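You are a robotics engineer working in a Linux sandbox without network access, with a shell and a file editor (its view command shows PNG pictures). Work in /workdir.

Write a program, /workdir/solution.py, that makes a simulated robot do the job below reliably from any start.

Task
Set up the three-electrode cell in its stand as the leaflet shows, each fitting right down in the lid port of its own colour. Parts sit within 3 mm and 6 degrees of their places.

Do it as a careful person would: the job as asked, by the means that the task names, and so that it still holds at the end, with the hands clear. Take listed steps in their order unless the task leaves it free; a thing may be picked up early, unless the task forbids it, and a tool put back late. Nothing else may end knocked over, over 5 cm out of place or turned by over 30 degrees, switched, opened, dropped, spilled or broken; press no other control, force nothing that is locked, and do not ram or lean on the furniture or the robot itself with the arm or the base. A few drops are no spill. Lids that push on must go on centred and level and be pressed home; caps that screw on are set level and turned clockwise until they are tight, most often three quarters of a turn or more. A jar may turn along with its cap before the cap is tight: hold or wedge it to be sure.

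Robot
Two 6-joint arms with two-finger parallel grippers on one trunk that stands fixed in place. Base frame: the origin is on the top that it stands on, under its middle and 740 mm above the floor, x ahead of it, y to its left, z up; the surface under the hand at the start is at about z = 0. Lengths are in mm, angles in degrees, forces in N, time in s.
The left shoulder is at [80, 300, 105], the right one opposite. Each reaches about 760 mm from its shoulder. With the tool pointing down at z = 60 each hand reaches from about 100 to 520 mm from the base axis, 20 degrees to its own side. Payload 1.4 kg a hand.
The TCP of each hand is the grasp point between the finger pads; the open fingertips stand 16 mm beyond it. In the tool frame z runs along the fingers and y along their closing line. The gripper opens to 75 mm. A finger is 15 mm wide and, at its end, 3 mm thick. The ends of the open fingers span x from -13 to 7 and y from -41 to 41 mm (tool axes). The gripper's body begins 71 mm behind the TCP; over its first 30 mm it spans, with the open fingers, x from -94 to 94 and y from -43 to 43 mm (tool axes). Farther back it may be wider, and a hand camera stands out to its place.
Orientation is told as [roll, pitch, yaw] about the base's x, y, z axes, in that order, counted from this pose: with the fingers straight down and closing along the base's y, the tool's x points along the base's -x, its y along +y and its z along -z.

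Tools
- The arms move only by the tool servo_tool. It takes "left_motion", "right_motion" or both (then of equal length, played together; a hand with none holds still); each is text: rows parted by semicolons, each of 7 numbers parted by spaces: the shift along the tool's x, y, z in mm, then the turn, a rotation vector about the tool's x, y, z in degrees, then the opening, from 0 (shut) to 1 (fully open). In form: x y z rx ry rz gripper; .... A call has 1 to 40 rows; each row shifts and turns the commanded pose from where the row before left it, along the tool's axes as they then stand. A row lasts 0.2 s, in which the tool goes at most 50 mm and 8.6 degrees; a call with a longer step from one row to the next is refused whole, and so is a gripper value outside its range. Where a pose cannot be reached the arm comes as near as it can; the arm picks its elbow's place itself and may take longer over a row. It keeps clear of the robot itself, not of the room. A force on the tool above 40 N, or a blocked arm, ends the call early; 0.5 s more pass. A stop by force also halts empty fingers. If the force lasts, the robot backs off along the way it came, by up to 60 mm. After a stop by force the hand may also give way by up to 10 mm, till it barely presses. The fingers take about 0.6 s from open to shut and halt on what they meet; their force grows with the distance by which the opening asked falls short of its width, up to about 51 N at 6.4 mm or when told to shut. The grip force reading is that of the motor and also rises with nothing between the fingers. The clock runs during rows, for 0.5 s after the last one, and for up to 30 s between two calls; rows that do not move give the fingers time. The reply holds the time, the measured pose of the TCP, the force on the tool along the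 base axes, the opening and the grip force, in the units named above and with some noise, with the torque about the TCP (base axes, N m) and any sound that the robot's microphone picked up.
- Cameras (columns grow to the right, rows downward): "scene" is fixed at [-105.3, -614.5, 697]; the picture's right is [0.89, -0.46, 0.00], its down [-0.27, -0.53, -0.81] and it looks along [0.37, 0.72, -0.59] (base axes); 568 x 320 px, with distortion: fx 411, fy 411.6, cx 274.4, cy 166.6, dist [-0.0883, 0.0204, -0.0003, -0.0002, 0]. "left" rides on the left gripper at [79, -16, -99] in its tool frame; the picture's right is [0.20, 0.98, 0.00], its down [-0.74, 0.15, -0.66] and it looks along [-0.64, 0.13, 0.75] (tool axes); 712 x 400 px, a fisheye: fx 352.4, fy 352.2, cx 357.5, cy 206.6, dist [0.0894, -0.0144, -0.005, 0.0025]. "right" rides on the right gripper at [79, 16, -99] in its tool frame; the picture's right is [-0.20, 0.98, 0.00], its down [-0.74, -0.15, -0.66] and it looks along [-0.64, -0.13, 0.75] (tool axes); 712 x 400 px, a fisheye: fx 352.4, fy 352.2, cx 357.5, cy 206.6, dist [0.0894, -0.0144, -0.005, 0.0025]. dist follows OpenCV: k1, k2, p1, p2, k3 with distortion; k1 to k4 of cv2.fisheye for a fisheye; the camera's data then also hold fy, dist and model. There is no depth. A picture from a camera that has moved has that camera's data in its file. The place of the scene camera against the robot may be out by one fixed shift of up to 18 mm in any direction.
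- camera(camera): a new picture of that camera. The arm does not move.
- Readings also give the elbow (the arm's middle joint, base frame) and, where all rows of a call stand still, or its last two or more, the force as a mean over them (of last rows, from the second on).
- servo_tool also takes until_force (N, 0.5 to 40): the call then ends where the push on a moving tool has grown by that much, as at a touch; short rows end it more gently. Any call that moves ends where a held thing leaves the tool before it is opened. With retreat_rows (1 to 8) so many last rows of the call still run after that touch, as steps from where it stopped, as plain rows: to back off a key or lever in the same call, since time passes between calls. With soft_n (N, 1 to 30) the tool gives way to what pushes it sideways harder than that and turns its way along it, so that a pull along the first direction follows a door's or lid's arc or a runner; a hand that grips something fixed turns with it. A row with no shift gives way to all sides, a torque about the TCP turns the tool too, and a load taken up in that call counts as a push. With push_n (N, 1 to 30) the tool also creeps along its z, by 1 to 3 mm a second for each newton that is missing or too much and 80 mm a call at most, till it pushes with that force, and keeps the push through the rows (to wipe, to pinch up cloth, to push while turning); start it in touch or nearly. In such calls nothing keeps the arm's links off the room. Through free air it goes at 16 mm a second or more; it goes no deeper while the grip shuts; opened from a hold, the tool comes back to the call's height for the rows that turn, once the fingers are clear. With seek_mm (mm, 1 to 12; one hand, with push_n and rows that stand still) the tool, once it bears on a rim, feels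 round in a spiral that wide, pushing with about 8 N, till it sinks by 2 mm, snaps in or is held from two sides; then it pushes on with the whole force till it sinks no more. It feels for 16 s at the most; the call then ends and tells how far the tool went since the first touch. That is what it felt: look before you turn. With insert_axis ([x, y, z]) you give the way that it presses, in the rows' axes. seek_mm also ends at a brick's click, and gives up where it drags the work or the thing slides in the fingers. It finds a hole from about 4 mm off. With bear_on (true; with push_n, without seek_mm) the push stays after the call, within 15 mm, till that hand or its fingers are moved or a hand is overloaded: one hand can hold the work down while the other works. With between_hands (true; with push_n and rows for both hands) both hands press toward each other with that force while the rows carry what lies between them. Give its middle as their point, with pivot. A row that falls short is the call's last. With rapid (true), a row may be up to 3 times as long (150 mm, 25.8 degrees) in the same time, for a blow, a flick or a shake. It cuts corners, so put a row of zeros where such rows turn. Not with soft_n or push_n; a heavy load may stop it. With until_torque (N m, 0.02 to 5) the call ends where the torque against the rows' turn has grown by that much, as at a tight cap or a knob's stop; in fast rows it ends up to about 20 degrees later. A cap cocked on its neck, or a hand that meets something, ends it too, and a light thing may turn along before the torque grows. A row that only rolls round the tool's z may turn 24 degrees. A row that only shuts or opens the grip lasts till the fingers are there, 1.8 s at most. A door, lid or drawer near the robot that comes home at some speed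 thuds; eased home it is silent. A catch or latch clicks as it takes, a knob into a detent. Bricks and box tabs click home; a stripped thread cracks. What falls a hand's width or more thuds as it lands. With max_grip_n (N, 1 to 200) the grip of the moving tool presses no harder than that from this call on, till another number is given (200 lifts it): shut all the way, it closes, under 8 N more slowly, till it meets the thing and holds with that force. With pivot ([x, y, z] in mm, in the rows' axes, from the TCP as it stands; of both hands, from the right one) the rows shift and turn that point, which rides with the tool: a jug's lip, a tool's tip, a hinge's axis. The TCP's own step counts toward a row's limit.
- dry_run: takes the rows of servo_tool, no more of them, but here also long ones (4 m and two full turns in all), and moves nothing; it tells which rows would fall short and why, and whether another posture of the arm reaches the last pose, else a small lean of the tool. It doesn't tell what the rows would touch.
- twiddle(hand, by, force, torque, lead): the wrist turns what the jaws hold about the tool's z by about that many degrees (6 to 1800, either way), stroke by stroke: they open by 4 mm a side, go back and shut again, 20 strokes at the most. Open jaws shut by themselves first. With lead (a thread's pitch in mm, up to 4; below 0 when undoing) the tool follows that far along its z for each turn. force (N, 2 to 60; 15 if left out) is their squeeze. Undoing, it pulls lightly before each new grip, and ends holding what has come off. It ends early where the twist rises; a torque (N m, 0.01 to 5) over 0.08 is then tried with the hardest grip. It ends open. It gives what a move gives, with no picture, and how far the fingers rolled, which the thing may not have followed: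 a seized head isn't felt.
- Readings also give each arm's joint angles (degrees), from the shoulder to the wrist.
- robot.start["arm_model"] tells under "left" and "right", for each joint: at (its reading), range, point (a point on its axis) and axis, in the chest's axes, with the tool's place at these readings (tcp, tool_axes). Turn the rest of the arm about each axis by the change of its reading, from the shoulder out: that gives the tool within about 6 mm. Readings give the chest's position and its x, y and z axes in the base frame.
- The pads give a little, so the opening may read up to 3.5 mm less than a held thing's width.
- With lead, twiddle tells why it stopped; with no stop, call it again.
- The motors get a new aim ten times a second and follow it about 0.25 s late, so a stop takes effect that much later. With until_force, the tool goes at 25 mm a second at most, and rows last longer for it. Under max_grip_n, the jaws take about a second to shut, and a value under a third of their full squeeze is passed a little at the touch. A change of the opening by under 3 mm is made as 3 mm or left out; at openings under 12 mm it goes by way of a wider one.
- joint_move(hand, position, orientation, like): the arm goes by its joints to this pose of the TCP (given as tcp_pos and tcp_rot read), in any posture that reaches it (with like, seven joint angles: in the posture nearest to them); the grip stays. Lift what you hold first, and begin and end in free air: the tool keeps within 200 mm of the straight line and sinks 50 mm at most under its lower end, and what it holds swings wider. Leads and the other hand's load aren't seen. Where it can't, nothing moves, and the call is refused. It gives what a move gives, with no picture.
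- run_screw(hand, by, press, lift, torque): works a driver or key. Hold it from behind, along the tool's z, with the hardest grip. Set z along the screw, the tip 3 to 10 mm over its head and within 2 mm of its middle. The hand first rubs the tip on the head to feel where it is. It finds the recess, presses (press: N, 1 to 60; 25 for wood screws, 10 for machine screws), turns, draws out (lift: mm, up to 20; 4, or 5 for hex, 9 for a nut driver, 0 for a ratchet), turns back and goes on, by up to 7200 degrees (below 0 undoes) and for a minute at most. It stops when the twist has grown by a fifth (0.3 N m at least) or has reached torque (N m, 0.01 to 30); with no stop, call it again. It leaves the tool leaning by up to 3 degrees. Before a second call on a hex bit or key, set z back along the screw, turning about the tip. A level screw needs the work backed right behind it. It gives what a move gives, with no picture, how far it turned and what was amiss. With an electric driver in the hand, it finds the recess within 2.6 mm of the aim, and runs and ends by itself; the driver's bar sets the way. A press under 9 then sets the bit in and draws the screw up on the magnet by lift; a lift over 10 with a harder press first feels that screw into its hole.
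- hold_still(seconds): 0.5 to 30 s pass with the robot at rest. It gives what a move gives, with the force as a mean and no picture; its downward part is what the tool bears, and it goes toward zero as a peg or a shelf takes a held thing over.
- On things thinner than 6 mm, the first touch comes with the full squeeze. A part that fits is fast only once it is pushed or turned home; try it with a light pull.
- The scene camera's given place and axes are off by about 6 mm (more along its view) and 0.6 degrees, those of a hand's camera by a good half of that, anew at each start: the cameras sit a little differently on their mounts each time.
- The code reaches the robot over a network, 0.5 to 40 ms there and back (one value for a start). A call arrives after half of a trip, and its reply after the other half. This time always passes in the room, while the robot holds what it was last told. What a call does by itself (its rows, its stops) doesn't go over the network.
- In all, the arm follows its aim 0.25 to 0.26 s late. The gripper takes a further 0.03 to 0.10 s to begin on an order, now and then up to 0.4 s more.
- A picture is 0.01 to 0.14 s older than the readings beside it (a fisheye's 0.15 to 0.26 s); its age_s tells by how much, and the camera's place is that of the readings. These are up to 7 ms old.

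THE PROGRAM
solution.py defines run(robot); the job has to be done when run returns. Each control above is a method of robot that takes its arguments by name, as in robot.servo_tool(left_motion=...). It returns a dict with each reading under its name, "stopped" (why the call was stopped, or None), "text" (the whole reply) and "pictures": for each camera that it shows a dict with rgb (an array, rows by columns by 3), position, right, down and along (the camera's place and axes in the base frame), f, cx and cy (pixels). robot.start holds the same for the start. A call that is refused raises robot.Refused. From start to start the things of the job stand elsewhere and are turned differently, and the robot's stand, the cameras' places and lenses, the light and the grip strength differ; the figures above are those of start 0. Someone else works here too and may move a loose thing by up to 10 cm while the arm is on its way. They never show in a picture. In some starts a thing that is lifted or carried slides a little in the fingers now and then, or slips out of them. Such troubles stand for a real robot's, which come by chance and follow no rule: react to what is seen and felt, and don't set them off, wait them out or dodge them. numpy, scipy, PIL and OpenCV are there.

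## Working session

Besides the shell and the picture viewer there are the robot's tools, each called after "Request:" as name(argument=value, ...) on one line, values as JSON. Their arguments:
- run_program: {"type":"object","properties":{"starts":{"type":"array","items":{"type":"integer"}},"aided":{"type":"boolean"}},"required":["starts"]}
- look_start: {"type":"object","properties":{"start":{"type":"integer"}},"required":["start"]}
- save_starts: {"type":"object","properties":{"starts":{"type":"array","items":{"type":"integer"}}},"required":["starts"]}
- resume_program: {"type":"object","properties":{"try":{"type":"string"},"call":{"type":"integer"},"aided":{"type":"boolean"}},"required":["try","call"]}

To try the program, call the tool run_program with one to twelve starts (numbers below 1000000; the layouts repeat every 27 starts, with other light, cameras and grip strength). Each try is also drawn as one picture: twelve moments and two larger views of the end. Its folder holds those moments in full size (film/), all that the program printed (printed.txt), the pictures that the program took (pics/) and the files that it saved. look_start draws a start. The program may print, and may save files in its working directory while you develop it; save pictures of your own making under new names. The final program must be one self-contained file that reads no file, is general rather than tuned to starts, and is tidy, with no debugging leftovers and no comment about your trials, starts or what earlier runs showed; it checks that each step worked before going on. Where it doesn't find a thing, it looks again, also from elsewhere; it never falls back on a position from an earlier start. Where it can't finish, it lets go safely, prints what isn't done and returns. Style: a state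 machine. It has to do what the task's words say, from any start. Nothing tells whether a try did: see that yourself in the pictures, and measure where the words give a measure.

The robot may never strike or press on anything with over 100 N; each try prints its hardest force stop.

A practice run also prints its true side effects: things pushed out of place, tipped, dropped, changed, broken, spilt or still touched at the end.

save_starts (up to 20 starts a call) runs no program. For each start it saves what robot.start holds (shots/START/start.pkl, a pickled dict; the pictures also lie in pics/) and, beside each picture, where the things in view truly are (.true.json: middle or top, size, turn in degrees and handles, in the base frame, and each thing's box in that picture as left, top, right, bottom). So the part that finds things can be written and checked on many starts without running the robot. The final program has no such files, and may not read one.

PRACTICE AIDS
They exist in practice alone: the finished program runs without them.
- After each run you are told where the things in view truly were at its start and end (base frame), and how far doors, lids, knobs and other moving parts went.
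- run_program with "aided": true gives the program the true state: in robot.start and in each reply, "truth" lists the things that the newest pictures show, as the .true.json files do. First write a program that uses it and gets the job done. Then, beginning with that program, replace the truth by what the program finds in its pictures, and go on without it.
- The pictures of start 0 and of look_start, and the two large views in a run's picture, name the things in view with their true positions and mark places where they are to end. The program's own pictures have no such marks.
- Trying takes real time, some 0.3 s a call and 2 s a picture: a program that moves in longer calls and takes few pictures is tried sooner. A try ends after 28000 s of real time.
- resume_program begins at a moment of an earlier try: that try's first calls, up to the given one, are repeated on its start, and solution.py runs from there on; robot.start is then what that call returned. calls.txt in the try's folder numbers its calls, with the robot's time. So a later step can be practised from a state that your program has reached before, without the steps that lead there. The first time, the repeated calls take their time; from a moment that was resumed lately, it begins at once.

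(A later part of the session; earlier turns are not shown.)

```bash
cd /workdir && cat src/10_geometry.py src/20_arm.py
```

```text
from contextlib import suppress

import numpy as np
import cv2
from scipy.spatial.transform import Rotation

RAD = np.pi / 180
UNITS = np.array([1, 1, 1, RAD, RAD, RAD])
UP = np.array([0, 0, 1.0])
RNG = np.random.default_rng(0)


class Trouble(Exception):
    """A step did not work out; the state machine decides what comes next."""


# ---------------------------------------------------------------- geometry

def shift(p):
    p = np.asarray(p, float)
    M = np.zeros(p.shape[:-1] + (4, 4)) + np.eye(4)
    M[..., :3, 3] = p
    return M


def turn(axis, angle):
    angle = np.asarray(angle, float)
    M = np.zeros(angle.shape + (4, 4)) + np.eye(4)
    i, j = (axis + 1) % 3, (axis + 2) % 3
    M[..., i, i] = M[..., j, j] = np.cos(angle)
    M[..., j, i] = np.sin(angle)
    M[..., i, j] = -M[..., j, i]
    return M


def inv(M):
    return np.linalg.inv(M)


def apply(M, X):
    """Carries points (n, 3) by one pose or by a stack of poses."""
    return np.asarray(X, float) @ np.swapaxes(M[..., :3, :3], -1, -2) + M[..., None, :3, 3]


def small(d):
    """The pose made of a shift d[:3] and a rotation vector d[3:]."""
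    d = np.asarray(d, float)
    M = shift(d[..., :3])
    M[..., :3, :3] = Rotation.from_rotvec(d[..., 3:].reshape(-1, 3)).as_matrix().reshape(d.shape[:-1] + (3, 3))
    return M


def unsmall(M):
    w = Rotation.from_matrix(M[..., :3, :3].reshape(-1, 3, 3)).as_rotvec()
    return np.concatenate([M[..., :3, 3], w.reshape(M.shape[:-2] + (3,))], -1)


def spread_about(M, sigma):
    """The covariance of a small pose that has the deviations sigma (mm, degrees) in the axes of the frame M."""
    H = unsmall(M @ small(1e-4 * np.diag(sigma * UNITS)) @ inv(M)) / 1e-4
    return H.T @ H


def norm(X):
    return np.linalg.norm(X, axis=-1)


def unit(X):
    return X / (norm(X)[..., None] + 1e-12)


def wrap(angle, period=2 * np.pi):
    return (angle + period / 2) % period - period / 2


def upright(x, y, z, yaw):
    return shift(np.stack(np.broadcast_arrays(x, y, z), -1)) @ turn(2, yaw)


def yaw_of(M):
    return np.arctan2(M[..., 1, 0], M[..., 0, 0])


def lean_of(M):
    return np.arccos(np.clip(M[..., 2, 2], -1, 1))


def hand_pose(p, yaw, tilt):
    """The tool at p with level jaws, its fingers raised from straight down by tilt towards yaw."""
    return shift(p) @ turn(2, yaw) @ turn(1, np.pi - np.asarray(tilt))


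def between(A, B, n):
    """n poses along the straight line from A to B, both ends included."""
    return A @ small(np.linspace(0, 1, n)[:, None] * unsmall(inv(A) @ B))


# ---------------------------------------------------------------- the arms

LINKS = np.array([[0, 0, 0], [20, 0, 105], [0, 0, 264], [-60, 0, 245], [0, 0, 74], [0, 0, 0.]])
AXES = (2, 1, 1, 1, 0, 2)
TOOL = np.array([44.1, 0, 166.3])
USED = [0, 1, 3, 4, 5, 6]
OPEN = 75.0
RUN_UP = 18
WRIST_LAG = 0.09
LINK_BALLS = {
    0: [(0, 0, 35, 48), (20, 0, 105, 50)],
    1: [(0, 0, z, 40) for z in (60, 110, 160, 210)] + [(0, 0, 264, 46)],
    2: [(-60, 0, z, 38) for z in (40, 90, 140, 190, 245)],
    3: [(-35, 0, 35, 36), (-60, 0, 74, 42)],
}
# Cuts through a finger: z, near x, far x, thickness.
FINGER = np.array([[16, 6.7, -5.5, 2.8], [8, 7.2, -11.6, 3.9], [0, 7.6, -17.8, 5], [-10, 8, -25.4, 7.5],
                   [-22, 9, -35, 13], [-38, 10, -50, 20], [-58, 12, -75, 28]])
MASSES = ((1, (0, 0, 130), 1.2), (2, (-50, 0, 130), 1.0), (3, (-40, 0, 60), 0.45), (5, (0, 0, 70), 0.9))

# What sets the true arm apart from its readings: the base's pose, the joints' zeros, their play and their give under
# load, the camera's seat, and a rest in the joints and at the tool that changes as the arm moves.
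BASE, ZERO, PLAY, GIVE, SEAT, REST = (slice(k, k + 6) for k in range(0, 36, 6))
STRAY = slice(36, 39)
ERROR_UNITS = np.r_[UNITS, [RAD] * 18, UNITS, [RAD] * 6, 1, 1, 1]
ERROR_MEAN = ERROR_UNITS * np.r_[0, 0, 0, 0, -0.9, 0, [0] * 6, 0, 0.3, 0, 0.25, 0.2, 0, 0, 0.04, 0.06, 0.3, 0.4, 0, [0] * 15]
ERROR_SIGMA = ERROR_UNITS * np.r_[20, 20, 12, 0.5, 0.6, 0.3, 1.2, 0.8, 1.2, 3.5, 3, 3, 0, 0.15, 0.1, 0.15, 0.15, 0.2,
                                  0, 0.05, 0.1, 0.4, 0.4, 0.4, 1.8, 1.8, 4.2, 0.35, 0.35, 0.35,
                                  0.1, 0.1, 0.12, 0.2, 0.2, 0.2, 0.6, 0.6, 0.6]


class Arm:
    """One arm: its kinematics, its shape, and moves that make up for the friction of its joints."""

    def __init__(self, robot, side):
        self.robot, self.side, self.other = robot, side, None
        model = robot.start["arm_model"][side]
        self.mirror = model["axis"][0][2]
        self.base = np.array(model["point"][0]) * [1, 1, 0]
        ends = (np.array(model["range"])[USED].T - [0, 0, 0, 0, 90, 0]) * RAD
        ends[:, [0, 4, 5]] *= self.mirror
        self.ends = np.sort(ends, 0)
        self.low = np.maximum(self.ends[0], np.array([-115, -50, 32, -180, -180, -180]) * RAD)
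        self.high = np.minimum(self.ends[1], np.array([115, 180, 180, 180, 180, 180]) * RAD)
        self.read(robot.start)
        self.mount = inv(self.tcp) @ camera_pose(robot.start["pictures"][side])
        self.error = ERROR_MEAN.copy()
        self.aim = self.tcp
        self.opening = self.width / OPEN
        self.sag = np.zeros(6)
        self.drag = np.array([0.3, 0.8, 0.9, 0.8, 0.5, 0.7]) * RAD
        self.doubt = np.tile(np.diag([0.5, 0.2]) ** 2, (6, 1, 1))

    def read(self, reply):
        self.reply = reply
        self.tcp = shift(reply[self.side + "_tcp_pos"])
        rotation = Rotation.from_euler("xyz", reply[self.side + "_tcp_rot"], degrees=True)
        self.tcp[:3, :3] = rotation.as_matrix() * [-1, 1, -1]
        joints = (np.array(reply[self.side + "_joint angles"])[USED] - [0, 0, 0, 0, 90, 0]) * RAD
        joints[[0, 4, 5]] *= self.mirror
        solved = self.ik(self.tcp)
        self.q = solved if np.abs(solved - joints).max() < RAD else joints
        self.width = reply[self.side + "_gripper_width"]
        self.force = np.array(reply[self.side + "_contact_force"])

    def frames(self, q):
        """The frames of the six links and of the tool, as the readings have them."""
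        M, out = shift(self.base), []
        for j in range(6):
            M = M @ shift(LINKS[j]) @ turn(AXES[j], q[..., j])
            out.append(M)
        return out + [M @ shift(TOOL)]

    def fk(self, q):
        return self.frames(q)[-1]

    def true_frames(self, q, error=None):
        """Where the links and the tool really are at the readings q."""
        error = self.error if error is None else error
        frames, load = self.frames(q), np.zeros(q.shape)
        for link, centre, mass in MASSES:
            at = apply(frames[link], [centre])[..., 0, :]
            for j in range(1, link + 1):
                lever, axis = at - frames[j][..., :3, 3], frames[j][..., :3, AXES[j]]
                load[..., j] += 0.00981 * mass * (lever[..., 0] * axis[..., 1] - lever[..., 1] * axis[..., 0])
        bent = q + error[..., ZERO] + error[..., REST] + error[..., PLAY] * np.tanh(load / 0.1) + error[..., GIVE] * load
        seat = shift(self.base + error[..., STRAY]) @ small(error[..., BASE]) @ shift(-self.base)
        return [seat @ M for M in self.frames(bent)]

    def hand(self, q=None):
        return self.true_frames(self.q if q is None else q)[-1]

    def lens_seat(self, error=None):
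        return self.mount @ small((self.error if error is None else error)[..., SEAT])

    def solve(self, T):
        """The readings at which the tool really is at T."""
        aim = T
        for _ in range(4):
            q = self.ik(aim)
            aim = aim @ inv(self.hand(np.nan_to_num(q))) @ T
        return np.where(np.isnan(q), q, self.ik(aim))

    def ik(self, T):
        """Joint angles with the elbow up; NaN where the pose is out of reach."""
        R = T[..., :3, :3]
        wrist = T[..., :3, 3] - R @ TOOL - self.base
        pan = np.arctan2(wrist[..., 1], wrist[..., 0])
        R = turn(2, -pan)[..., :3, :3] @ R
        pitch = np.arctan2(R[..., 0, 2], R[..., 2, 2]) % (2 * np.pi)
        u = norm(wrist[..., :2]) - LINKS[1, 0] - LINKS[4, 2] * np.sin(pitch)
        v = wrist[..., 2] - LINKS[1, 2] - LINKS[4, 2] * np.cos(pitch)
        a, b = norm(LINKS[2:4])
        with np.errstate(invalid="ignore"):
            bend = np.arccos((u * u + v * v - a * a - b * b) / (2 * a * b))
        shoulder = np.arctan2(u, v) - np.arctan2(b * np.sin(bend), a + b * np.cos(bend))
        elbow = bend - np.arctan2(LINKS[3, 0], LINKS[3, 2])
        return np.stack([pan, shoulder, elbow, pitch - shoulder - elbow, -np.arcsin(np.clip(R[..., 1, 2], -1, 1)),
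                         np.arctan2(R[..., 1, 0], R[..., 1, 1])], -1)

    def spare(self, q):
        """How far the joints are from their ends, in degrees, and the wrist from coming over the base."""
        pitch = np.cumsum(q[..., 1:4], -1)
        radius = LINKS[1, 0] + np.sin(pitch) @ LINKS[2:5, 2] + np.cos(pitch) @ LINKS[2:5, 0]
        spare = np.minimum(np.minimum(q - self.low, self.high - q).min(-1) / RAD, (radius - 70) / 3)
        return np.nan_to_num(spare, nan=-99)

    def hand_balls(self, width):
        """The gripper as balls (x, y, z, radius) in the tool frame."""
        balls = [(-44, 0, z, 35) for z in (-170, -140, -110)]
        balls += [(x, y, -80, 21) for x in (-72, -44, -16) for y in (-28, 0, 28)]
        eye = self.mount[:3, 3]
        balls += [(*(eye + k * ([-15, 0, -125] - eye)), r) for k, r in ((0, 19), (0.3, 12), (0.55, 12), (0.8, 12))]
        for z, near, far, thick in FINGER:
            r = thick / 2
            for x in np.linspace(near - r, far + r, 2 if z > 10 else 3):
                balls += [(x, side * (width / 2 + r), min(z, 16 - r), r) for side in (-1, 1)]
        return np.array(balls, float)

    def balls(self, frames, in_hand):
        """The links and the balls that ride with the tool, in the base frame: centres and radii."""
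        groups = [(frames[j], np.array(b, float)) for j, b in LINK_BALLS.items()] + [(frames[-1], in_hand)]
        return (np.concatenate([apply(M, b[:, :3]) for M, b in groups], -2),
                np.concatenate([b[:, 3] for _, b in groups]))

    def hides(self, q, points, eyes, with_hand=True):
        """Which points the arm at the readings q hides from their eyes."""
        frames = self.true_frames(q)
        balls = self.hand_balls(self.width)
        centres, radii = self.balls(frames, balls[(balls[:, 3] > 8) & with_hand])
        way, to = (points - eyes)[:, None], centres - eyes[:, None]
        t = np.clip((way * to).sum(-1) / (way * way).sum(-1), 0, 1)
        hidden = (norm(t[..., None] * way - to) < radii).any(1)
        x, y, z = apply(inv(frames[-1]), points[:, None] - unit(way) * np.arange(1, 110, 2)[:, None]).T
        near, far, thick = (np.interp(-z, -FINGER[:, 0], FINGER[:, k]) for k in (1, 2, 3))
        inside = (z < 17) & (z > -75) & (x < near + 1) & (x > far - 1) & (np.abs(np.abs(y) - (self.width + thick) / 2 - 1) < thick / 2 + 0.5)
        return hidden | inside.any(0) & with_hand

    def play(self, poses, **options):
        """Sends commanded poses, one to a row, or to several where the step is too long for one."""
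        poses = np.concatenate([self.aim[None], poses])
        steps = unsmall(inv(poses[:-1]) @ poses[1:]) / UNITS
        pieces = np.maximum(norm(steps[:, :3]) // 48, norm(steps[:, 3:]) // 8.4).astype(int)
        poses = np.concatenate([between(a, b, n + 2)[1:] for a, b, n in zip(poses, poses[1:], pieces)])
        for first in range(0, len(poses), 40):
            chunk = np.concatenate([self.aim[None], poses[first:first + 40]])
            steps = unsmall(inv(chunk[:-1]) @ chunk[1:]) / UNITS
            rows = "; ".join(" ".join("%.4f" % v for v in (*step, self.opening)) for step in steps)
            reply = self.robot.servo_tool(**{self.side + "_motion": rows}, **options)
            self.read(reply)
            if norm(reply[self.other.side + "_tcp_pos"] - self.other.tcp[:3, 3]) > 0.8:
                self.other.read(reply)
            self.aim = chunk[-1]
            if reply["stopped"] or "out of reach" in reply["text"]:
                self.aim = self.fk(self.q + self.sag)
                self.doubt[:, 0, 0] += 0.5
                raise Trouble("the %s arm stopped short (%s)" % (self.side, reply["stopped"] or "out of reach"))

    def paced(self, path, speed, dwell=0):
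        """Rows along a dense line of joint angles, easing in and out and dwelling so many rows at each; speed is in mm/s."""
        poses = self.fk(path)
        steps = unsmall(inv(poses[:-1]) @ poses[1:])
        rows = np.maximum(norm(steps[:, :3]) / (0.2 * speed), norm(steps[:, 3:]) / (min(7.5, 0.1 * speed) * RAD))
        along = np.r_[0, np.cumsum(rows + dwell + 1e-9)]
        count = int(np.ceil(along[-1]))
        pace = np.r_[0.35, 0.7, np.ones(count - 2), 0.7, 0.35] if count > 2 else np.ones(count)
        return np.transpose([np.interp(np.cumsum(pace) / pace.sum() * along[-1], along, joint) for joint in path.T])

    def follow(self, path, speed, free=True):
        """Runs along a dense line of joint angles and rests at its end. Each joint is led by its friction, and the
        slow wrist by its lag. A move that ends in free air teaches what the friction is."""
        start, goal = self.q, path[-1]
        path = np.vstack([start, path])
        edge, lead = start.copy(), np.zeros_like(path)
        for k in range(1, len(path)):
            moved = np.abs(path[k] - edge) > 0.06 * RAD
            lead[k] = np.where(moved, np.sign(path[k] - edge), lead[k - 1])
            edge = np.where(moved, path[k], edge)
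        if speed < 50:
            push = path + np.where(lead != 0, lead, lead[np.argmax(lead != 0, 0), np.arange(6)]) * self.drag
            rows = [push[0], self.paced(push, speed)]
        else:
            push, ways = path + lead * self.drag, unit(np.diff(path, axis=0))
            rows = [self.paced(push, speed, 1.5 * norm(np.diff(ways, axis=0, prepend=ways[:1])))]
        rows = np.vstack(rows + [push[-1]] * 3 + [goal])
        rows[:-1, 3:] += WRIST_LAG / 0.2 * np.diff(rows[:, 3:], axis=0)
        self.play(self.fk(np.clip(rows + self.sag, self.ends[0] + 0.3 * RAD, self.ends[1] - 0.3 * RAD)))
        if free:
            self.learn(goal - self.q, lead[-1], np.abs(goal - start).max() / RAD)

    def learn(self, miss, way, travel):
        """Updates each joint's sag and friction from what it missed its goal by."""
        for j in np.flatnonzero(way):
            self.doubt[j] += np.diag([0.03 ** 2 + min(0.012 * travel, 0.3) ** 2, 0.025 ** 2])
            h = np.array([1, way[j]])
            gain = self.doubt[j] @ h / (h @ self.doubt[j] @ h + 0.17 ** 2)
            self.doubt[j] -= np.outer(gain, h @ self.doubt[j])
            change = gain * np.clip(miss[j], -1.5 * RAD, 1.5 * RAD)
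            self.sag[j] += change[0]
            self.drag[j] = np.clip(self.drag[j] + change[1], 0.05 * RAD, 2 * RAD)

    def slide(self, T, speed, free=True):
        """Takes the tool along a straight line to the true pose T."""
        here = self.hand()
        step = unsmall(inv(here) @ T) / UNITS
        path = self.solve(between(here, T, int(max(norm(step[:3]) / 3, norm(step[3:]))) + 2)[1:])
        if self.spare(path).min() < min(self.spare(self.q), 0) - 2:
            raise Trouble("the %s arm cannot reach there" % self.side)
        self.follow(path, speed, free)

    def stroke(self, T, point, axis, beyond=0):
        """Backs off against axis and runs in again, so that a point on the tool comes to rest where the tool at T has it,
        or passes there and goes on beyond. Joints start with a jerk, so each one either gets a run-up or is left alone."""
        line = self.solve(shift(np.r_[-RUN_UP, np.linspace(0, beyond, 6)][:, None] * axis) @ T)
        if self.spare(line).min() < -2:
            raise Trouble("the %s arm cannot reach there" % self.side)
        goal, run = line[1].copy(), line[1] - line[0]
        tip = self.hand(goal + np.vstack([np.zeros(6), 1e-4 * np.eye(6)])) @ shift(point)
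        J = (unsmall(inv(tip[0]) @ tip[1:]) * [1, 1, 1, 25, 25, 25]).T / 1e-4
        idle = np.abs(run) < 0.25 * RAD
        for still in (idle, idle & (np.arange(6) > 3), idle & False):
            change = np.where(still, self.q - goal, 0)
            change[~still] = np.linalg.lstsq(J[:, ~still], -J @ change, rcond=1e-3)[0]
            if norm(J @ change) < 0.35:
                break
        goal += change
        run = np.where(still, 0, np.where(idle, 1, np.sign(run)) * np.maximum(np.abs(run), RAD))
        path = goal - np.linspace(1, 0, 9)[1:, None] * run
        if beyond:
            path = np.vstack([path, goal + np.where(idle, 0, line[2:] - line[1])])
        self.follow(np.linspace(self.q, goal - run, 6)[1:], 60)
        self.follow(path, 25, free=not beyond)

    def grip(self, width, force=200):
        """Sets the jaws and waits for them."""
        self.opening = width / OPEN
        self.play(np.array([self.aim] * (8 if width == 0 else 4)), max_grip_n=force)


def camera_pose(picture):
    u, _, vt = np.linalg.svd(np.array([picture["right"], picture["down"], picture["along"]], float).T)
    M = shift(picture["position"])
    M[:3, :3] = u @ vt
    return M
```

```bash
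cd /workdir && cat src/30_room.py src/40_view.py src/45_shapes.py
```

```text
# ---------------------------------------------------------------- keeping clear

POLE = np.array([[0, 0, 35, 58]] + [[-0.15 * z, 0, z, 52] for z in range(90, 560, 50)], float)


CLUTTER = 150


def block_gaps(blocks, points):
    """The distance of points from the nearest block (x, y, yaw, half length, half width, rounding, top)."""
    gap = np.full(points.shape[:-1], 999.0)
    for x, y, yaw, a, b, r, top in blocks:
        u, v = points[..., 0] - x, points[..., 1] - y
        c, s = np.cos(yaw), np.sin(yaw)
        side = np.hypot(np.maximum(np.abs(u * c + v * s) - a, 0), np.maximum(np.abs(v * c - u * s) - b, 0)) - r
        above = points[..., 2] - top
        gap = np.minimum(gap, np.where((side > 0) & (above > 0), np.hypot(side, above), np.maximum(side, above)))
    return gap


class Room:
    """What one arm must keep clear of: the table, blocks on it, the camera pole and the other arm's balls.

    Outside the open areas, which are given as blocks too, it also stays above whatever else may stand on the table.
    If there is a floor, the blocks that a part stands on, the fingertips may come close to it and to the table.
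    """

    def __init__(self, arm, blocks, others, in_hand, areas, floor=None):
        self.arm, self.blocks, self.in_hand, self.areas, self.floor = arm, blocks, in_hand, areas, floor
        self.others = np.vstack([POLE, others])

    def clearance(self, q):
        """The least gap around the arm for each row of joint angles."""
        if len(q) > 1000:
            return np.concatenate([self.clearance(q[k:k + 1000]) for k in range(0, len(q), 1000)])
        valid = self.arm.spare(q) > -1
        centres, radii = self.arm.balls(self.arm.true_frames(q[valid]), self.in_hand)
        foot, upper = len(LINK_BALLS[0]), len(LINK_BALLS[0]) + len(LINK_BALLS[1])
        hand = len(radii) - len(self.in_hand)
        ground = np.minimum(block_gaps(self.floor or [], centres[:, foot:]), centres[:, foot:, 2])
        leeway = 0 if self.floor is None else np.where(radii[foot:] < 4, 10, 0)
        near = np.minimum(block_gaps(self.blocks, centres[:, foot:]), ground + leeway) - radii[foot:]
        low = np.maximum(centres[:, upper:, 2] - CLUTTER, -block_gaps(self.areas, centres[:, upper:])) - radii[upper:]
        apart = distances(centres[:, foot:], self.others[:, :3]) - radii[foot:, None] - self.others[:, 3]
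        own = distances(centres[:, hand:], centres[:, :upper]) - radii[hand:, None] - radii[:upper]
        gap = np.full(len(q), -99.0)
        gap[valid] = np.min([near.min(1), low.min(1) + 10, apart.min((1, 2)) - 10, own.min((1, 2)) - 7], 0)
        return gap

    def apart(self, q):
        """The least gap between the arm and the other arm."""
        centres, radii = self.arm.balls(self.arm.true_frames(q), self.in_hand)
        return (distances(centres, self.others[len(POLE):, :3]) - radii[:, None] - self.others[len(POLE):, 3]).min((1, 2))

    def passable(self, a, b, margin):
        """Which of the straight lines in joint space from a to b are free."""
        a, b = np.broadcast_arrays(a, b)
        free = np.ones(len(a), bool)
        steps = int(np.abs(b - a).max(initial=0) / (2 * RAD)) + 2
        for part in (np.array([0.5]), np.linspace(0.1, 0.9, 6), np.linspace(0, 1, steps)):
            k = np.flatnonzero(free)
            if len(k):
                q = a[k, None] + part[:, None] * (b[k] - a[k])[:, None]
                free[k] = self.clearance(q.reshape(-1, 6)).reshape(len(k), -1).min(1) > margin
        return free

    def route(self, start, goal, level=None):
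        """A dense free line of joint angles. With level, a tool pose, the tool keeps that pose's lean on the way."""
        margin = min(20, self.clearance(np.array([start, goal])).min() - 1.5)
        corners = [start, goal] if self.passable(start[None], goal[None], margin)[0] else None
        for reach in (1, 0.5, 1.6, 0.5):
            corners = corners or self.detour(start, goal, margin, level, reach)
            margin = min(margin, max(0.7 * margin, 4))
        if not corners:
            raise Trouble("no free way for the %s arm" % self.arm.side)
        return np.concatenate([np.linspace(a, b, int(np.abs(b - a).max() / RAD) + 2)[1:] for a, b in zip(corners, corners[1:])])

    def detour(self, start, goal, margin, level, reach):
        """The corners of a free way over one or two stops, or None. They lie around its ends or stray by about reach."""
        arm, n = self.arm, 600
        ends = np.array([start, goal])
        if level is None:
            stops = ends[RNG.integers(0, 2, n)] + RNG.normal(0, 1, (n, 6)) * RNG.uniform(5, 35, (n, 1)) * reach * RAD
        else:
            T = arm.fk(start + RNG.choice([0, 0, 0.3, 0.5, 0.7, 1, 1], (n, 1)) * (goal - start))
            places = T[:, :3, 3] + RNG.normal(UP / 3, [1, 1, 0.6], (n, 3)) * RNG.uniform(10, 90, (n, 1)) * reach
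            stops = arm.ik(shift(places) @ turn(2, yaw_of(T) - yaw_of(level) + RNG.normal(0, 0.15, n)) @ shift(-level[:3, 3]) @ level)
        offsets = np.vstack([np.outer(np.arange(15, 150, 15), UP), circle(45 * reach, 0, 24)])
        near = arm.ik(shift(offsets)[:, None] @ arm.fk(ends)).reshape(-1, 6)
        stops = np.vstack([near, stops[np.argsort(effort(stops - start) + effort(stops - goal))]])
        stops = stops[arm.spare(stops) > 1]
        stops = stops[self.clearance(stops) > margin][:160]
        leave, arrive = stops[self.passable(start[None], stops, margin)], stops[self.passable(stops, goal[None], margin)]
        a, b = np.repeat(leave, len(arrive), 0), np.tile(arrive, (len(leave), 1))
        order = np.argsort(effort(a - start) + effort(a - b) + effort(b - goal))
        for batch in order[:100], order[100::len(order) // 500 + 1]:
            free = batch[self.passable(a[batch], b[batch], margin)]
            if len(free):
                return [start, a[free[0]], b[free[0]], goal]
        return None


def distances(A, B):
    square = (A * A).sum(-1)[..., :, None] + (B * B).sum(-1)[..., None, :] - 2 * A @ np.swapaxes(B, -1, -2)
    return np.sqrt(np.maximum(square, 0))


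def effort(change):
    return norm(change * [1, 1, 1, 0.6, 0.5, 0.3])


# ---------------------------------------------------------------- pictures

class Lens:
    """The fisheye of a hand camera, and the part of its picture that the own gripper hides."""

    def __init__(self, picture, arm):
        self.f = np.array([picture["f"], picture.get("fy", picture["f"])])
        self.c = np.array([picture["cx"], picture["cy"]])
        self.k = np.array(picture["dist"])
        self.size = np.array(picture["rgb"].shape[1::-1])
        self.hidden = self.gripper_mask(arm.lens_seat(), arm.width)

    def pixel(self, X):
        r = np.hypot(X[..., 0], X[..., 1]) + 1e-9
        t = np.minimum(np.arctan2(r, X[..., 2]), 1.5)
        t2, k = t * t, self.k
        return X[..., :2] * (t * (1 + t2 * (k[0] + t2 * (k[1] + t2 * (k[2] + t2 * k[3])))) / r)[..., None] * self.f + self.c

    def ray(self, uv):
        m = (np.asarray(uv, float) - self.c) / self.f
        d = t = norm(m)[..., None] + 1e-12
        for _ in range(12):
            t2, k = t * t, self.k
            t = d / (1 + t2 * (k[0] + t2 * (k[1] + t2 * (k[2] + t2 * k[3]))))
        return np.concatenate([m / d * np.sin(t), np.cos(t)], -1)

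    def holds(self, uv, border=3):
        return ((uv > border) & (uv < self.size - 1 - border)).all(-1)

    def gripper_mask(self, mount, width):
        mask = np.zeros(self.size[::-1], np.uint8)
        parts = [[(x, side * (width / 2 + y), z) for z, near, far, thick in FINGER[k:k + 2] for x in (near, far) for y in (0, thick)]
                 for side in (-1, 1) for k in range(len(FINGER) - 1)]
        parts += [[(x, y, z) for x, z in ((-80, -58), (12, -58), (12, -90)) for y in (y0, y0 + 20)] for y0 in range(-70, 70, 20)]
        for part in parts:
            cv2.fillConvexPoly(mask, cv2.convexHull(self.pixel(apply(inv(mount), part)).astype(np.int32)), 1)
        return cv2.dilate(mask, np.ones((7, 7), np.uint8)) > 0

    def usable(self, uv):
        ok = self.holds(uv)
        k = np.clip(np.rint(uv).astype(int), 0, self.size - 1)
        return ok & ~self.hidden[k[..., 1], k[..., 0]]

    def shows(self, eye, points, border, reach):
        """Which points a camera at eye has well inside its picture and within reach."""
        X = apply(inv(eye), points)
        uv = self.pixel(X)
        return self.usable(uv) & self.holds(uv, border) & (norm(X) < reach)


TABLE = np.array([95, 118, 138], np.float32)


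class View:
    """A hand camera's picture, its colours set right by the table's."""

    def __init__(self, picture, arm, fingers=False):
        self.lens, self.arm = Lens(picture, arm), arm
        rgb = np.asarray(picture["rgb"], np.float32)
        self.rgb = rgb * TABLE / self.table_colour(rgb, arm.hand() @ arm.lens_seat())
        self.lens.hidden &= not fingers
        self.image = cv2.GaussianBlur(138 * (self.rgb / 138) ** 1.5, (0, 0), 0.6)
        self.slopes, self.maps = {}, None

    def table_colour(self, rgb, eye):
        """The commonest bluish colour among the pixels that look onto the table."""
        uv = np.mgrid[4:self.lens.size[0]:8, 4:self.lens.size[1]:8].reshape(2, -1).T
        rays = self.lens.ray(uv) @ eye[:3, :3].T
        foot = eye[:3, 3] - rays * (eye[2, 3] / np.minimum(rays[:, 2:], -1e-3))
        on = (foot[:, 0] > 0) & (foot[:, 0] < 650) & (np.abs(foot[:, 1]) < 700) & ~self.lens.hidden[uv[:, 1], uv[:, 0]]
        colours = rgb[uv[on, 1], uv[on, 0]] + 1
        blue = np.log(colours[:, 2] / colours[:, 0])
        colours = colours[(colours[:, 1] > 35) & (blue < 0.8)]
        if len(colours) < 100:
            return TABLE
        blue = np.log(colours[:, 2] / colours[:, 0])
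        return np.median(colours[blue > np.percentile(blue, 85) - 0.1], 0)

    def slope(self, blur):
        """The colour gradients, along columns and rows, of the picture blurred by so many pixels."""
        if blur not in self.slopes:
            soft = cv2.GaussianBlur(self.rgb, (0, 0), blur)
            slopes = np.stack([cv2.Sobel(soft, cv2.CV_32F, 1 - k, k, scale=blur * 2.5 / 8) for k in (0, 1)], 2)
            slopes[self.lens.hidden] = 0
            slopes[[0, -1]] = slopes[:, [0, -1]] = 0
            self.slopes[blur] = slopes
        return self.slopes[blur]


# ---------------------------------------------------------------- what the things look like

# How an edge shows: the mix of red, green and blue that is greater on its inner side. LINE is a thin light line, and
# ROD a shaft of any colour that has like edges on both sides. BARE and METAL are looks of areas only.
LIGHT, DARK, RED, GREEN, BLUE, YELLOW, GLASS, LINE, ROD, BARE, METAL = range(11)
MIX = np.array([[0.33, 0.4, 0.27], [-0.33, -0.4, -0.27], [0.6, -0.5, -0.3], [-0.6, 0.7, -0.5], [-0.7, -0.2, 0.6],
                [0.45, 0.3, -0.75], [0.9, 0.9, -0.8], [0.6, 0.8, 0.5], [0, 0, 0]], np.float32)
ROD_RADIUS, BEVEL = 2.95, 0.2


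class Shape:
    """A thing as edge samples to fit, solids that hide them, groups of spots of one look to find it by (tried at
    the yaws), and blocks (middle along y, half length, half width, rounding, top) to keep clear of."""

    def __init__(self):
        self.samples, self.sides, self.tubes, self.boxes = [], [], [], []
        self.spots, self.yaws, self.blocks = [], np.arange(0, 360, 8), []

    def add(self, points, along, out, faces, look, outline):
        """An outline shows where just one of its two faces does, any other edge where both do."""
        n = len(points)
        self.samples.append(np.hstack([np.broadcast_to(v, (n, 3)) for v in (points, along, out, *faces)]
                                      + [np.tile([look, outline], (n, 1))]))

    def ring(self, centre, r, look, n, wall=0, cap=1, outline=False, inward=False):
        """A level circle between a cap that faces up or down and a wall that faces out, in or (0) is not there."""
        a = (np.arange(n) + 0.3) * 2 * np.pi / n
        out = np.c_[np.cos(a), np.sin(a), 0 * a]
        side = wall * out if wall else cap * UP
        self.add(centre + r * out, np.cross(UP, out), side + cap * UP if outline else -out if inward else out,
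                 (side, cap * UP), look, outline)

    def cylinder(self, r, low, high, look, step, rims=(-1, 1), solid=True):
        n = int(np.clip(2 * np.pi * r / step, 10, 72))
        for cap in rims:
            self.ring([0, 0, high - BEVEL if cap > 0 else low + BEVEL], r - BEVEL, look, n, 1, cap, True)
        self.sides += [(r, z, look) for z in np.linspace(low + 1.5, high - 1.5, int((high - low) / step + 0.01))]
        if solid:
            self.tubes.append((r, 0, low, high, look))

    def box(self, low, high, look, step):
        low, high = np.array(low, float), np.array(high, float)
        self.boxes.append((low, high))
        for i in range(3):
            e, f, g = np.roll(np.eye(3), -i, 0)
            t = np.linspace(low[i] + 3, high[i] - 3, int((high[i] - low[i]) / step + 0.01))
            for a, b in ((-1, -1), (-1, 1), (1, -1), (1, 1)):
                at = (low + high) / 2 * (1 - e) + (high - low) / 2 * (a * f + b * g)
                if i < 2:
                    self.add(at + t[:, None] * e, e, a * f + b * g, (a * f, b * g), look, True)

    def edges(self, eye):
        """All samples as (point, tangent, outward, look), and which of them show from eye."""
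        E = np.vstack(self.samples)
        sight = unit(eye - E[:, :3])
        one, two = (E[:, 9:12] * sight).sum(1), (E[:, 12:15] * sight).sum(1)
        shows = np.where(E[:, 16] > 0, (one * two < 0) & (np.minimum(abs(one), abs(two)) > 0.03), (one > 0.1) & (two > 0.1))
        E = E[:, np.r_[:9, 15]]
        if self.sides:
            r, z, look = np.array(self.sides * 2).T
            a = np.arctan2(eye[1], eye[0]) + np.repeat([1, -1], len(self.sides)) * np.arccos(np.minimum(r / (norm(eye[:2]) + 1e-6), 1))
            out = np.c_[np.cos(a), np.sin(a), 0 * a]
            E = np.vstack([E, np.c_[r[:, None] * out + z[:, None] * UP, 0 * out + UP, out, look]])
            shows = np.r_[shows, norm(eye[:2]) > r + 2]
        shows &= ~self.hides(E[:, :3], eye, -0.6, range(GLASS))
        coloured = (E[:, 9] >= RED) & (E[:, 9] <= YELLOW)
        shows &= ~(coloured & self.hides(E[:, :3], E[:, :3] + 30 * unit(E[:, :3] - eye), -0.6, range(RED, GLASS)))
        return E, shows

    def hides(self, points, eye, grow, looks=range(BARE)):
        """Which points lie behind the solids of these looks, grown by so many mm, when seen from eye."""
        d = eye - points + 1e-9
        hidden = np.zeros(len(points), bool)
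        for r, bore, low, high, look in self.tubes:
            if look in looks:
                t = np.sort([(low - grow - points[:, 2]) / d[:, 2], (high + grow - points[:, 2]) / d[:, 2]], 0)
                t0, t1 = np.maximum(t[0], 0), np.minimum(t[1], 1)
                nearest = np.clip(-(points[:, :2] * d[:, :2]).sum(1) / (d[:, :2] ** 2).sum(1), t0, t1)
                off = [norm(points[:, :2] + k[:, None] * d[:, :2]) for k in (nearest, t0, t1)]
                hidden |= (t1 > t0) & (off[0] < r + grow) & (np.maximum(off[1], off[2]) > bore - grow * (bore > 0))
        for low, high in self.boxes if LIGHT in looks else []:
            t = np.sort([(low - grow - points) / d, (high + grow - points) / d], 0)
            hidden |= np.minimum(t[1].min(1), 1) > np.maximum(t[0].max(1), 0)
        return hidden


def circle(r, z, n, at=(0, 0)):
    a = (np.arange(n) + 0.5) * 2 * np.pi / n
    return np.c_[at[0] + r * np.cos(a), at[1] + r * np.sin(a), z + 0 * a]


def mirrored(points):
    return np.unique([(x * i, y * j, z) for x, y, z in points for i in (-1, 1) for j in (-1, 1)], axis=0)


# The fittings in the leaflet's order: their ports on the lid, slots along the rack, heights and lengths below the collar.
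PORTS = dict(black=(0, -17.5), yellow=(0, 17.5), red=(-17.5, 0), blue=(17.5, 0), green=(0, 0))
SLOTS = dict(black=0, yellow=80, red=-80, blue=40, green=-40)
LOOKS = dict(black=DARK, yellow=YELLOW, red=RED, blue=BLUE, green=GREEN)
HEAD_TOP = dict(black=15, yellow=30, red=44, blue=58, green=72)
SHAFT = dict(black=17, yellow=62, red=62, blue=62, green=62)
RACK_TOP, LID_TOP = 78, 20


def stand_shape():
    s = Shape()
    s.ring([0, 0, 35], 36.83, LIGHT, 64, 1, 1, True)
    s.ring([0, 0, 33.4], 29, LIGHT, 64, -1, 1, True)
    s.ring([0, 0, 15.5], 36.83, LIGHT, 64, 1)
    s.ring([0, 0, 15.5], 29, LIGHT, 64, -1, inward=True)
    for screw in mirrored([(58, 43, 15.75)]):
        s.ring(screw, 2.86, LIGHT, 8)
    s.box([-69.8, -54.8, 4.05], [69.8, 54.8, 14.33], DARK, 6)
    s.tubes += [(36.83, 29, 15.5, 33.4, LIGHT), (36.83, 30.6, 15.5, 35, LIGHT)]
    s.spots = [(LIGHT, circle(33, 35, 14)), (DARK, mirrored([(64, 49, 15), (64, 20, 15), (45, 49, 15), (20, 50, 15)])),
               (BARE, mirrored([(80, 45, 5), (80, 15, 5), (60, 65, 5), (25, 65, 5)]))]
    s.blocks = [(0, 70, 55, 0, 16), (0, 0, 0, 37, 35)]
    return s


def lid_shape():
    s = Shape()
    s.cylinder(29.5, 9.4, LID_TOP, LIGHT, 3)
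    s.tubes.append((25.5, 0, 0, 9.4, LIGHT))
    for name, at in PORTS.items():
        s.ring([*at, LID_TOP], 7.93, LOOKS[name], 20)
        s.ring([*at, LID_TOP], 4.46, LOOKS[name], 12, inward=True)
        s.spots.append((LOOKS[name], circle(6, LID_TOP, 5, at)))
    s.spots += [(LIGHT, circle(22, LID_TOP, 4)), (BARE, circle(42, 10, 8))]
    s.blocks = [(0, 0, 0, 29.5, LID_TOP)]
    return s


def cell_shape():
    s = Shape()
    s.cylinder(28.5, 0, 70, GLASS, 3, (-1,), False)
    s.tubes.append((27.5, 26, 1, 68, GLASS))
    s.ring([0, 0, 69.3], 28.3, GLASS, 56)
    s.ring([0, 0, 69.3], 25.9, GLASS, 56, inward=True)
    s.ring([0, 0, 3.7], 25.25, GLASS, 48)
    for z in (29.2, 39.2, 49.2):
        s.ring([0, 0, z], 28.6, LINE, 56, 1)
    s.spots = [(GLASS, circle(20, 4, 10)), (GLASS, circle(22, 40, 8)), (GLASS, circle(26, 69, 10)), (BARE, circle(35, 0, 16))]
    s.blocks, s.yaws = [(0, 0, 0, 28.5, 70)], [0]
    return s


def rack_shape():
    s = Shape()
    s.boxes = np.array([[(-115, -35, 0), (115, 35, 8)], [(-105, -15, 62), (105, 15, RACK_TOP)],
                        [(-105, -15, 0), (-95, 15, 62)], [(95, -15, 0), (105, 15, 62)]], float)
    s.spots = [(METAL, mirrored([(98, 8, RACK_TOP), (60, 8, RACK_TOP), (20, 8, RACK_TOP)])),
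               (BARE, mirrored([(100, 50, 0), (40, 50, 0), (128, 20, 0)]))]
    s.blocks, s.yaws = [(0, 115, 35, 0, 8), (0, 105, 15, 0, RACK_TOP)], np.arange(0, 360, 3)
    return s


def leaflet_shape():
    """Its origin is the middle of its lower edge; the sheet leans back along y."""
    s = Shape()
    s.spots = [(LIGHT, [(x, 6, 10) for x in np.linspace(-200, 200, 11)]),
               (LIGHT, [(x, 0.55 * z, z) for x in (-200, -70, 70, 200) for z in (60, 120, 180)]),
               (DARK, [(x, 0.55 * z, z) for x in (140, 193) for z in (35, 55, 75)]),
               (BARE, [(x, -14, 0) for x in np.linspace(-200, 200, 11)]),
               (BARE, [(x, y, 0) for x in (-226, 226) for y in (-5, 5)])]
    s.blocks = [(97 + 0.27 * z, 230, 97 - 0.27 * z, 5, z + 45) for z in range(0, 265, 45)]
    s.yaws = np.arange(-170, -10, 3)
    return s


def fitting_shape(name):
    """Its origin is under its collar, where it rests on the rack or the lid."""
    s, top, look = Shape(), HEAD_TOP[name], LOOKS[name]
    if name == "black":
        s.cylinder(6, 0, top, DARK, 1.5)
        s.cylinder(3, -SHAFT[name], 0, DARK, 1.5, (-1,))
        s.blocks = [(0, 0, 0, 6, top)]
        return s
    s.cylinder(5.2, 0, 3.5, look, 1.5, (-1,))
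    s.cylinder(4, 3.5, top - 20, look, 2, ())
    s.cylinder(6, top - 20, top, look, 1.5)
    if name == "green":
        s.cylinder(ROD_RADIUS, -SHAFT[name], 0, DARK, 2, (-1,))
    else:
        s.cylinder(ROD_RADIUS, (16 if name == "red" else 2) - SHAFT[name], -2, ROD, 3, (), False)
    s.blocks = [(0, 0, 0, 6, top), (0, 0, 0, 2, top + 8)]
    return s


def fingers_shape(width):
    s = Shape()
    for side in (-1, 1):
        corners = np.array([[-28.5, 0, -14], [-5.5, 0, 16], [6.7, 0, 16], [6.7, 2.8, 16], [7.6, 4.95, 0]])
        corners = (corners + [0, width / 2, 0]) * [1, side, 1]
        outward = [0, -side, 0], [0, -side, 0], [1, 0, 1], [0, side, 0]
        for a, b, n, out in zip(corners, corners[1:], (14, 6, 2, 10), outward):
            s.add(np.linspace(a, b, n + 2)[1:-1], unit(b - a), out, ([1, 0, -1],) * 2, DARK, False)
    return s


SHAPES = dict(stand=stand_shape(), lid=lid_shape(), rack=rack_shape(), **{name: fitting_shape(name) for name in list(PORTS)[::-1]},
              cell=cell_shape(), leaflet=leaflet_shape())
```

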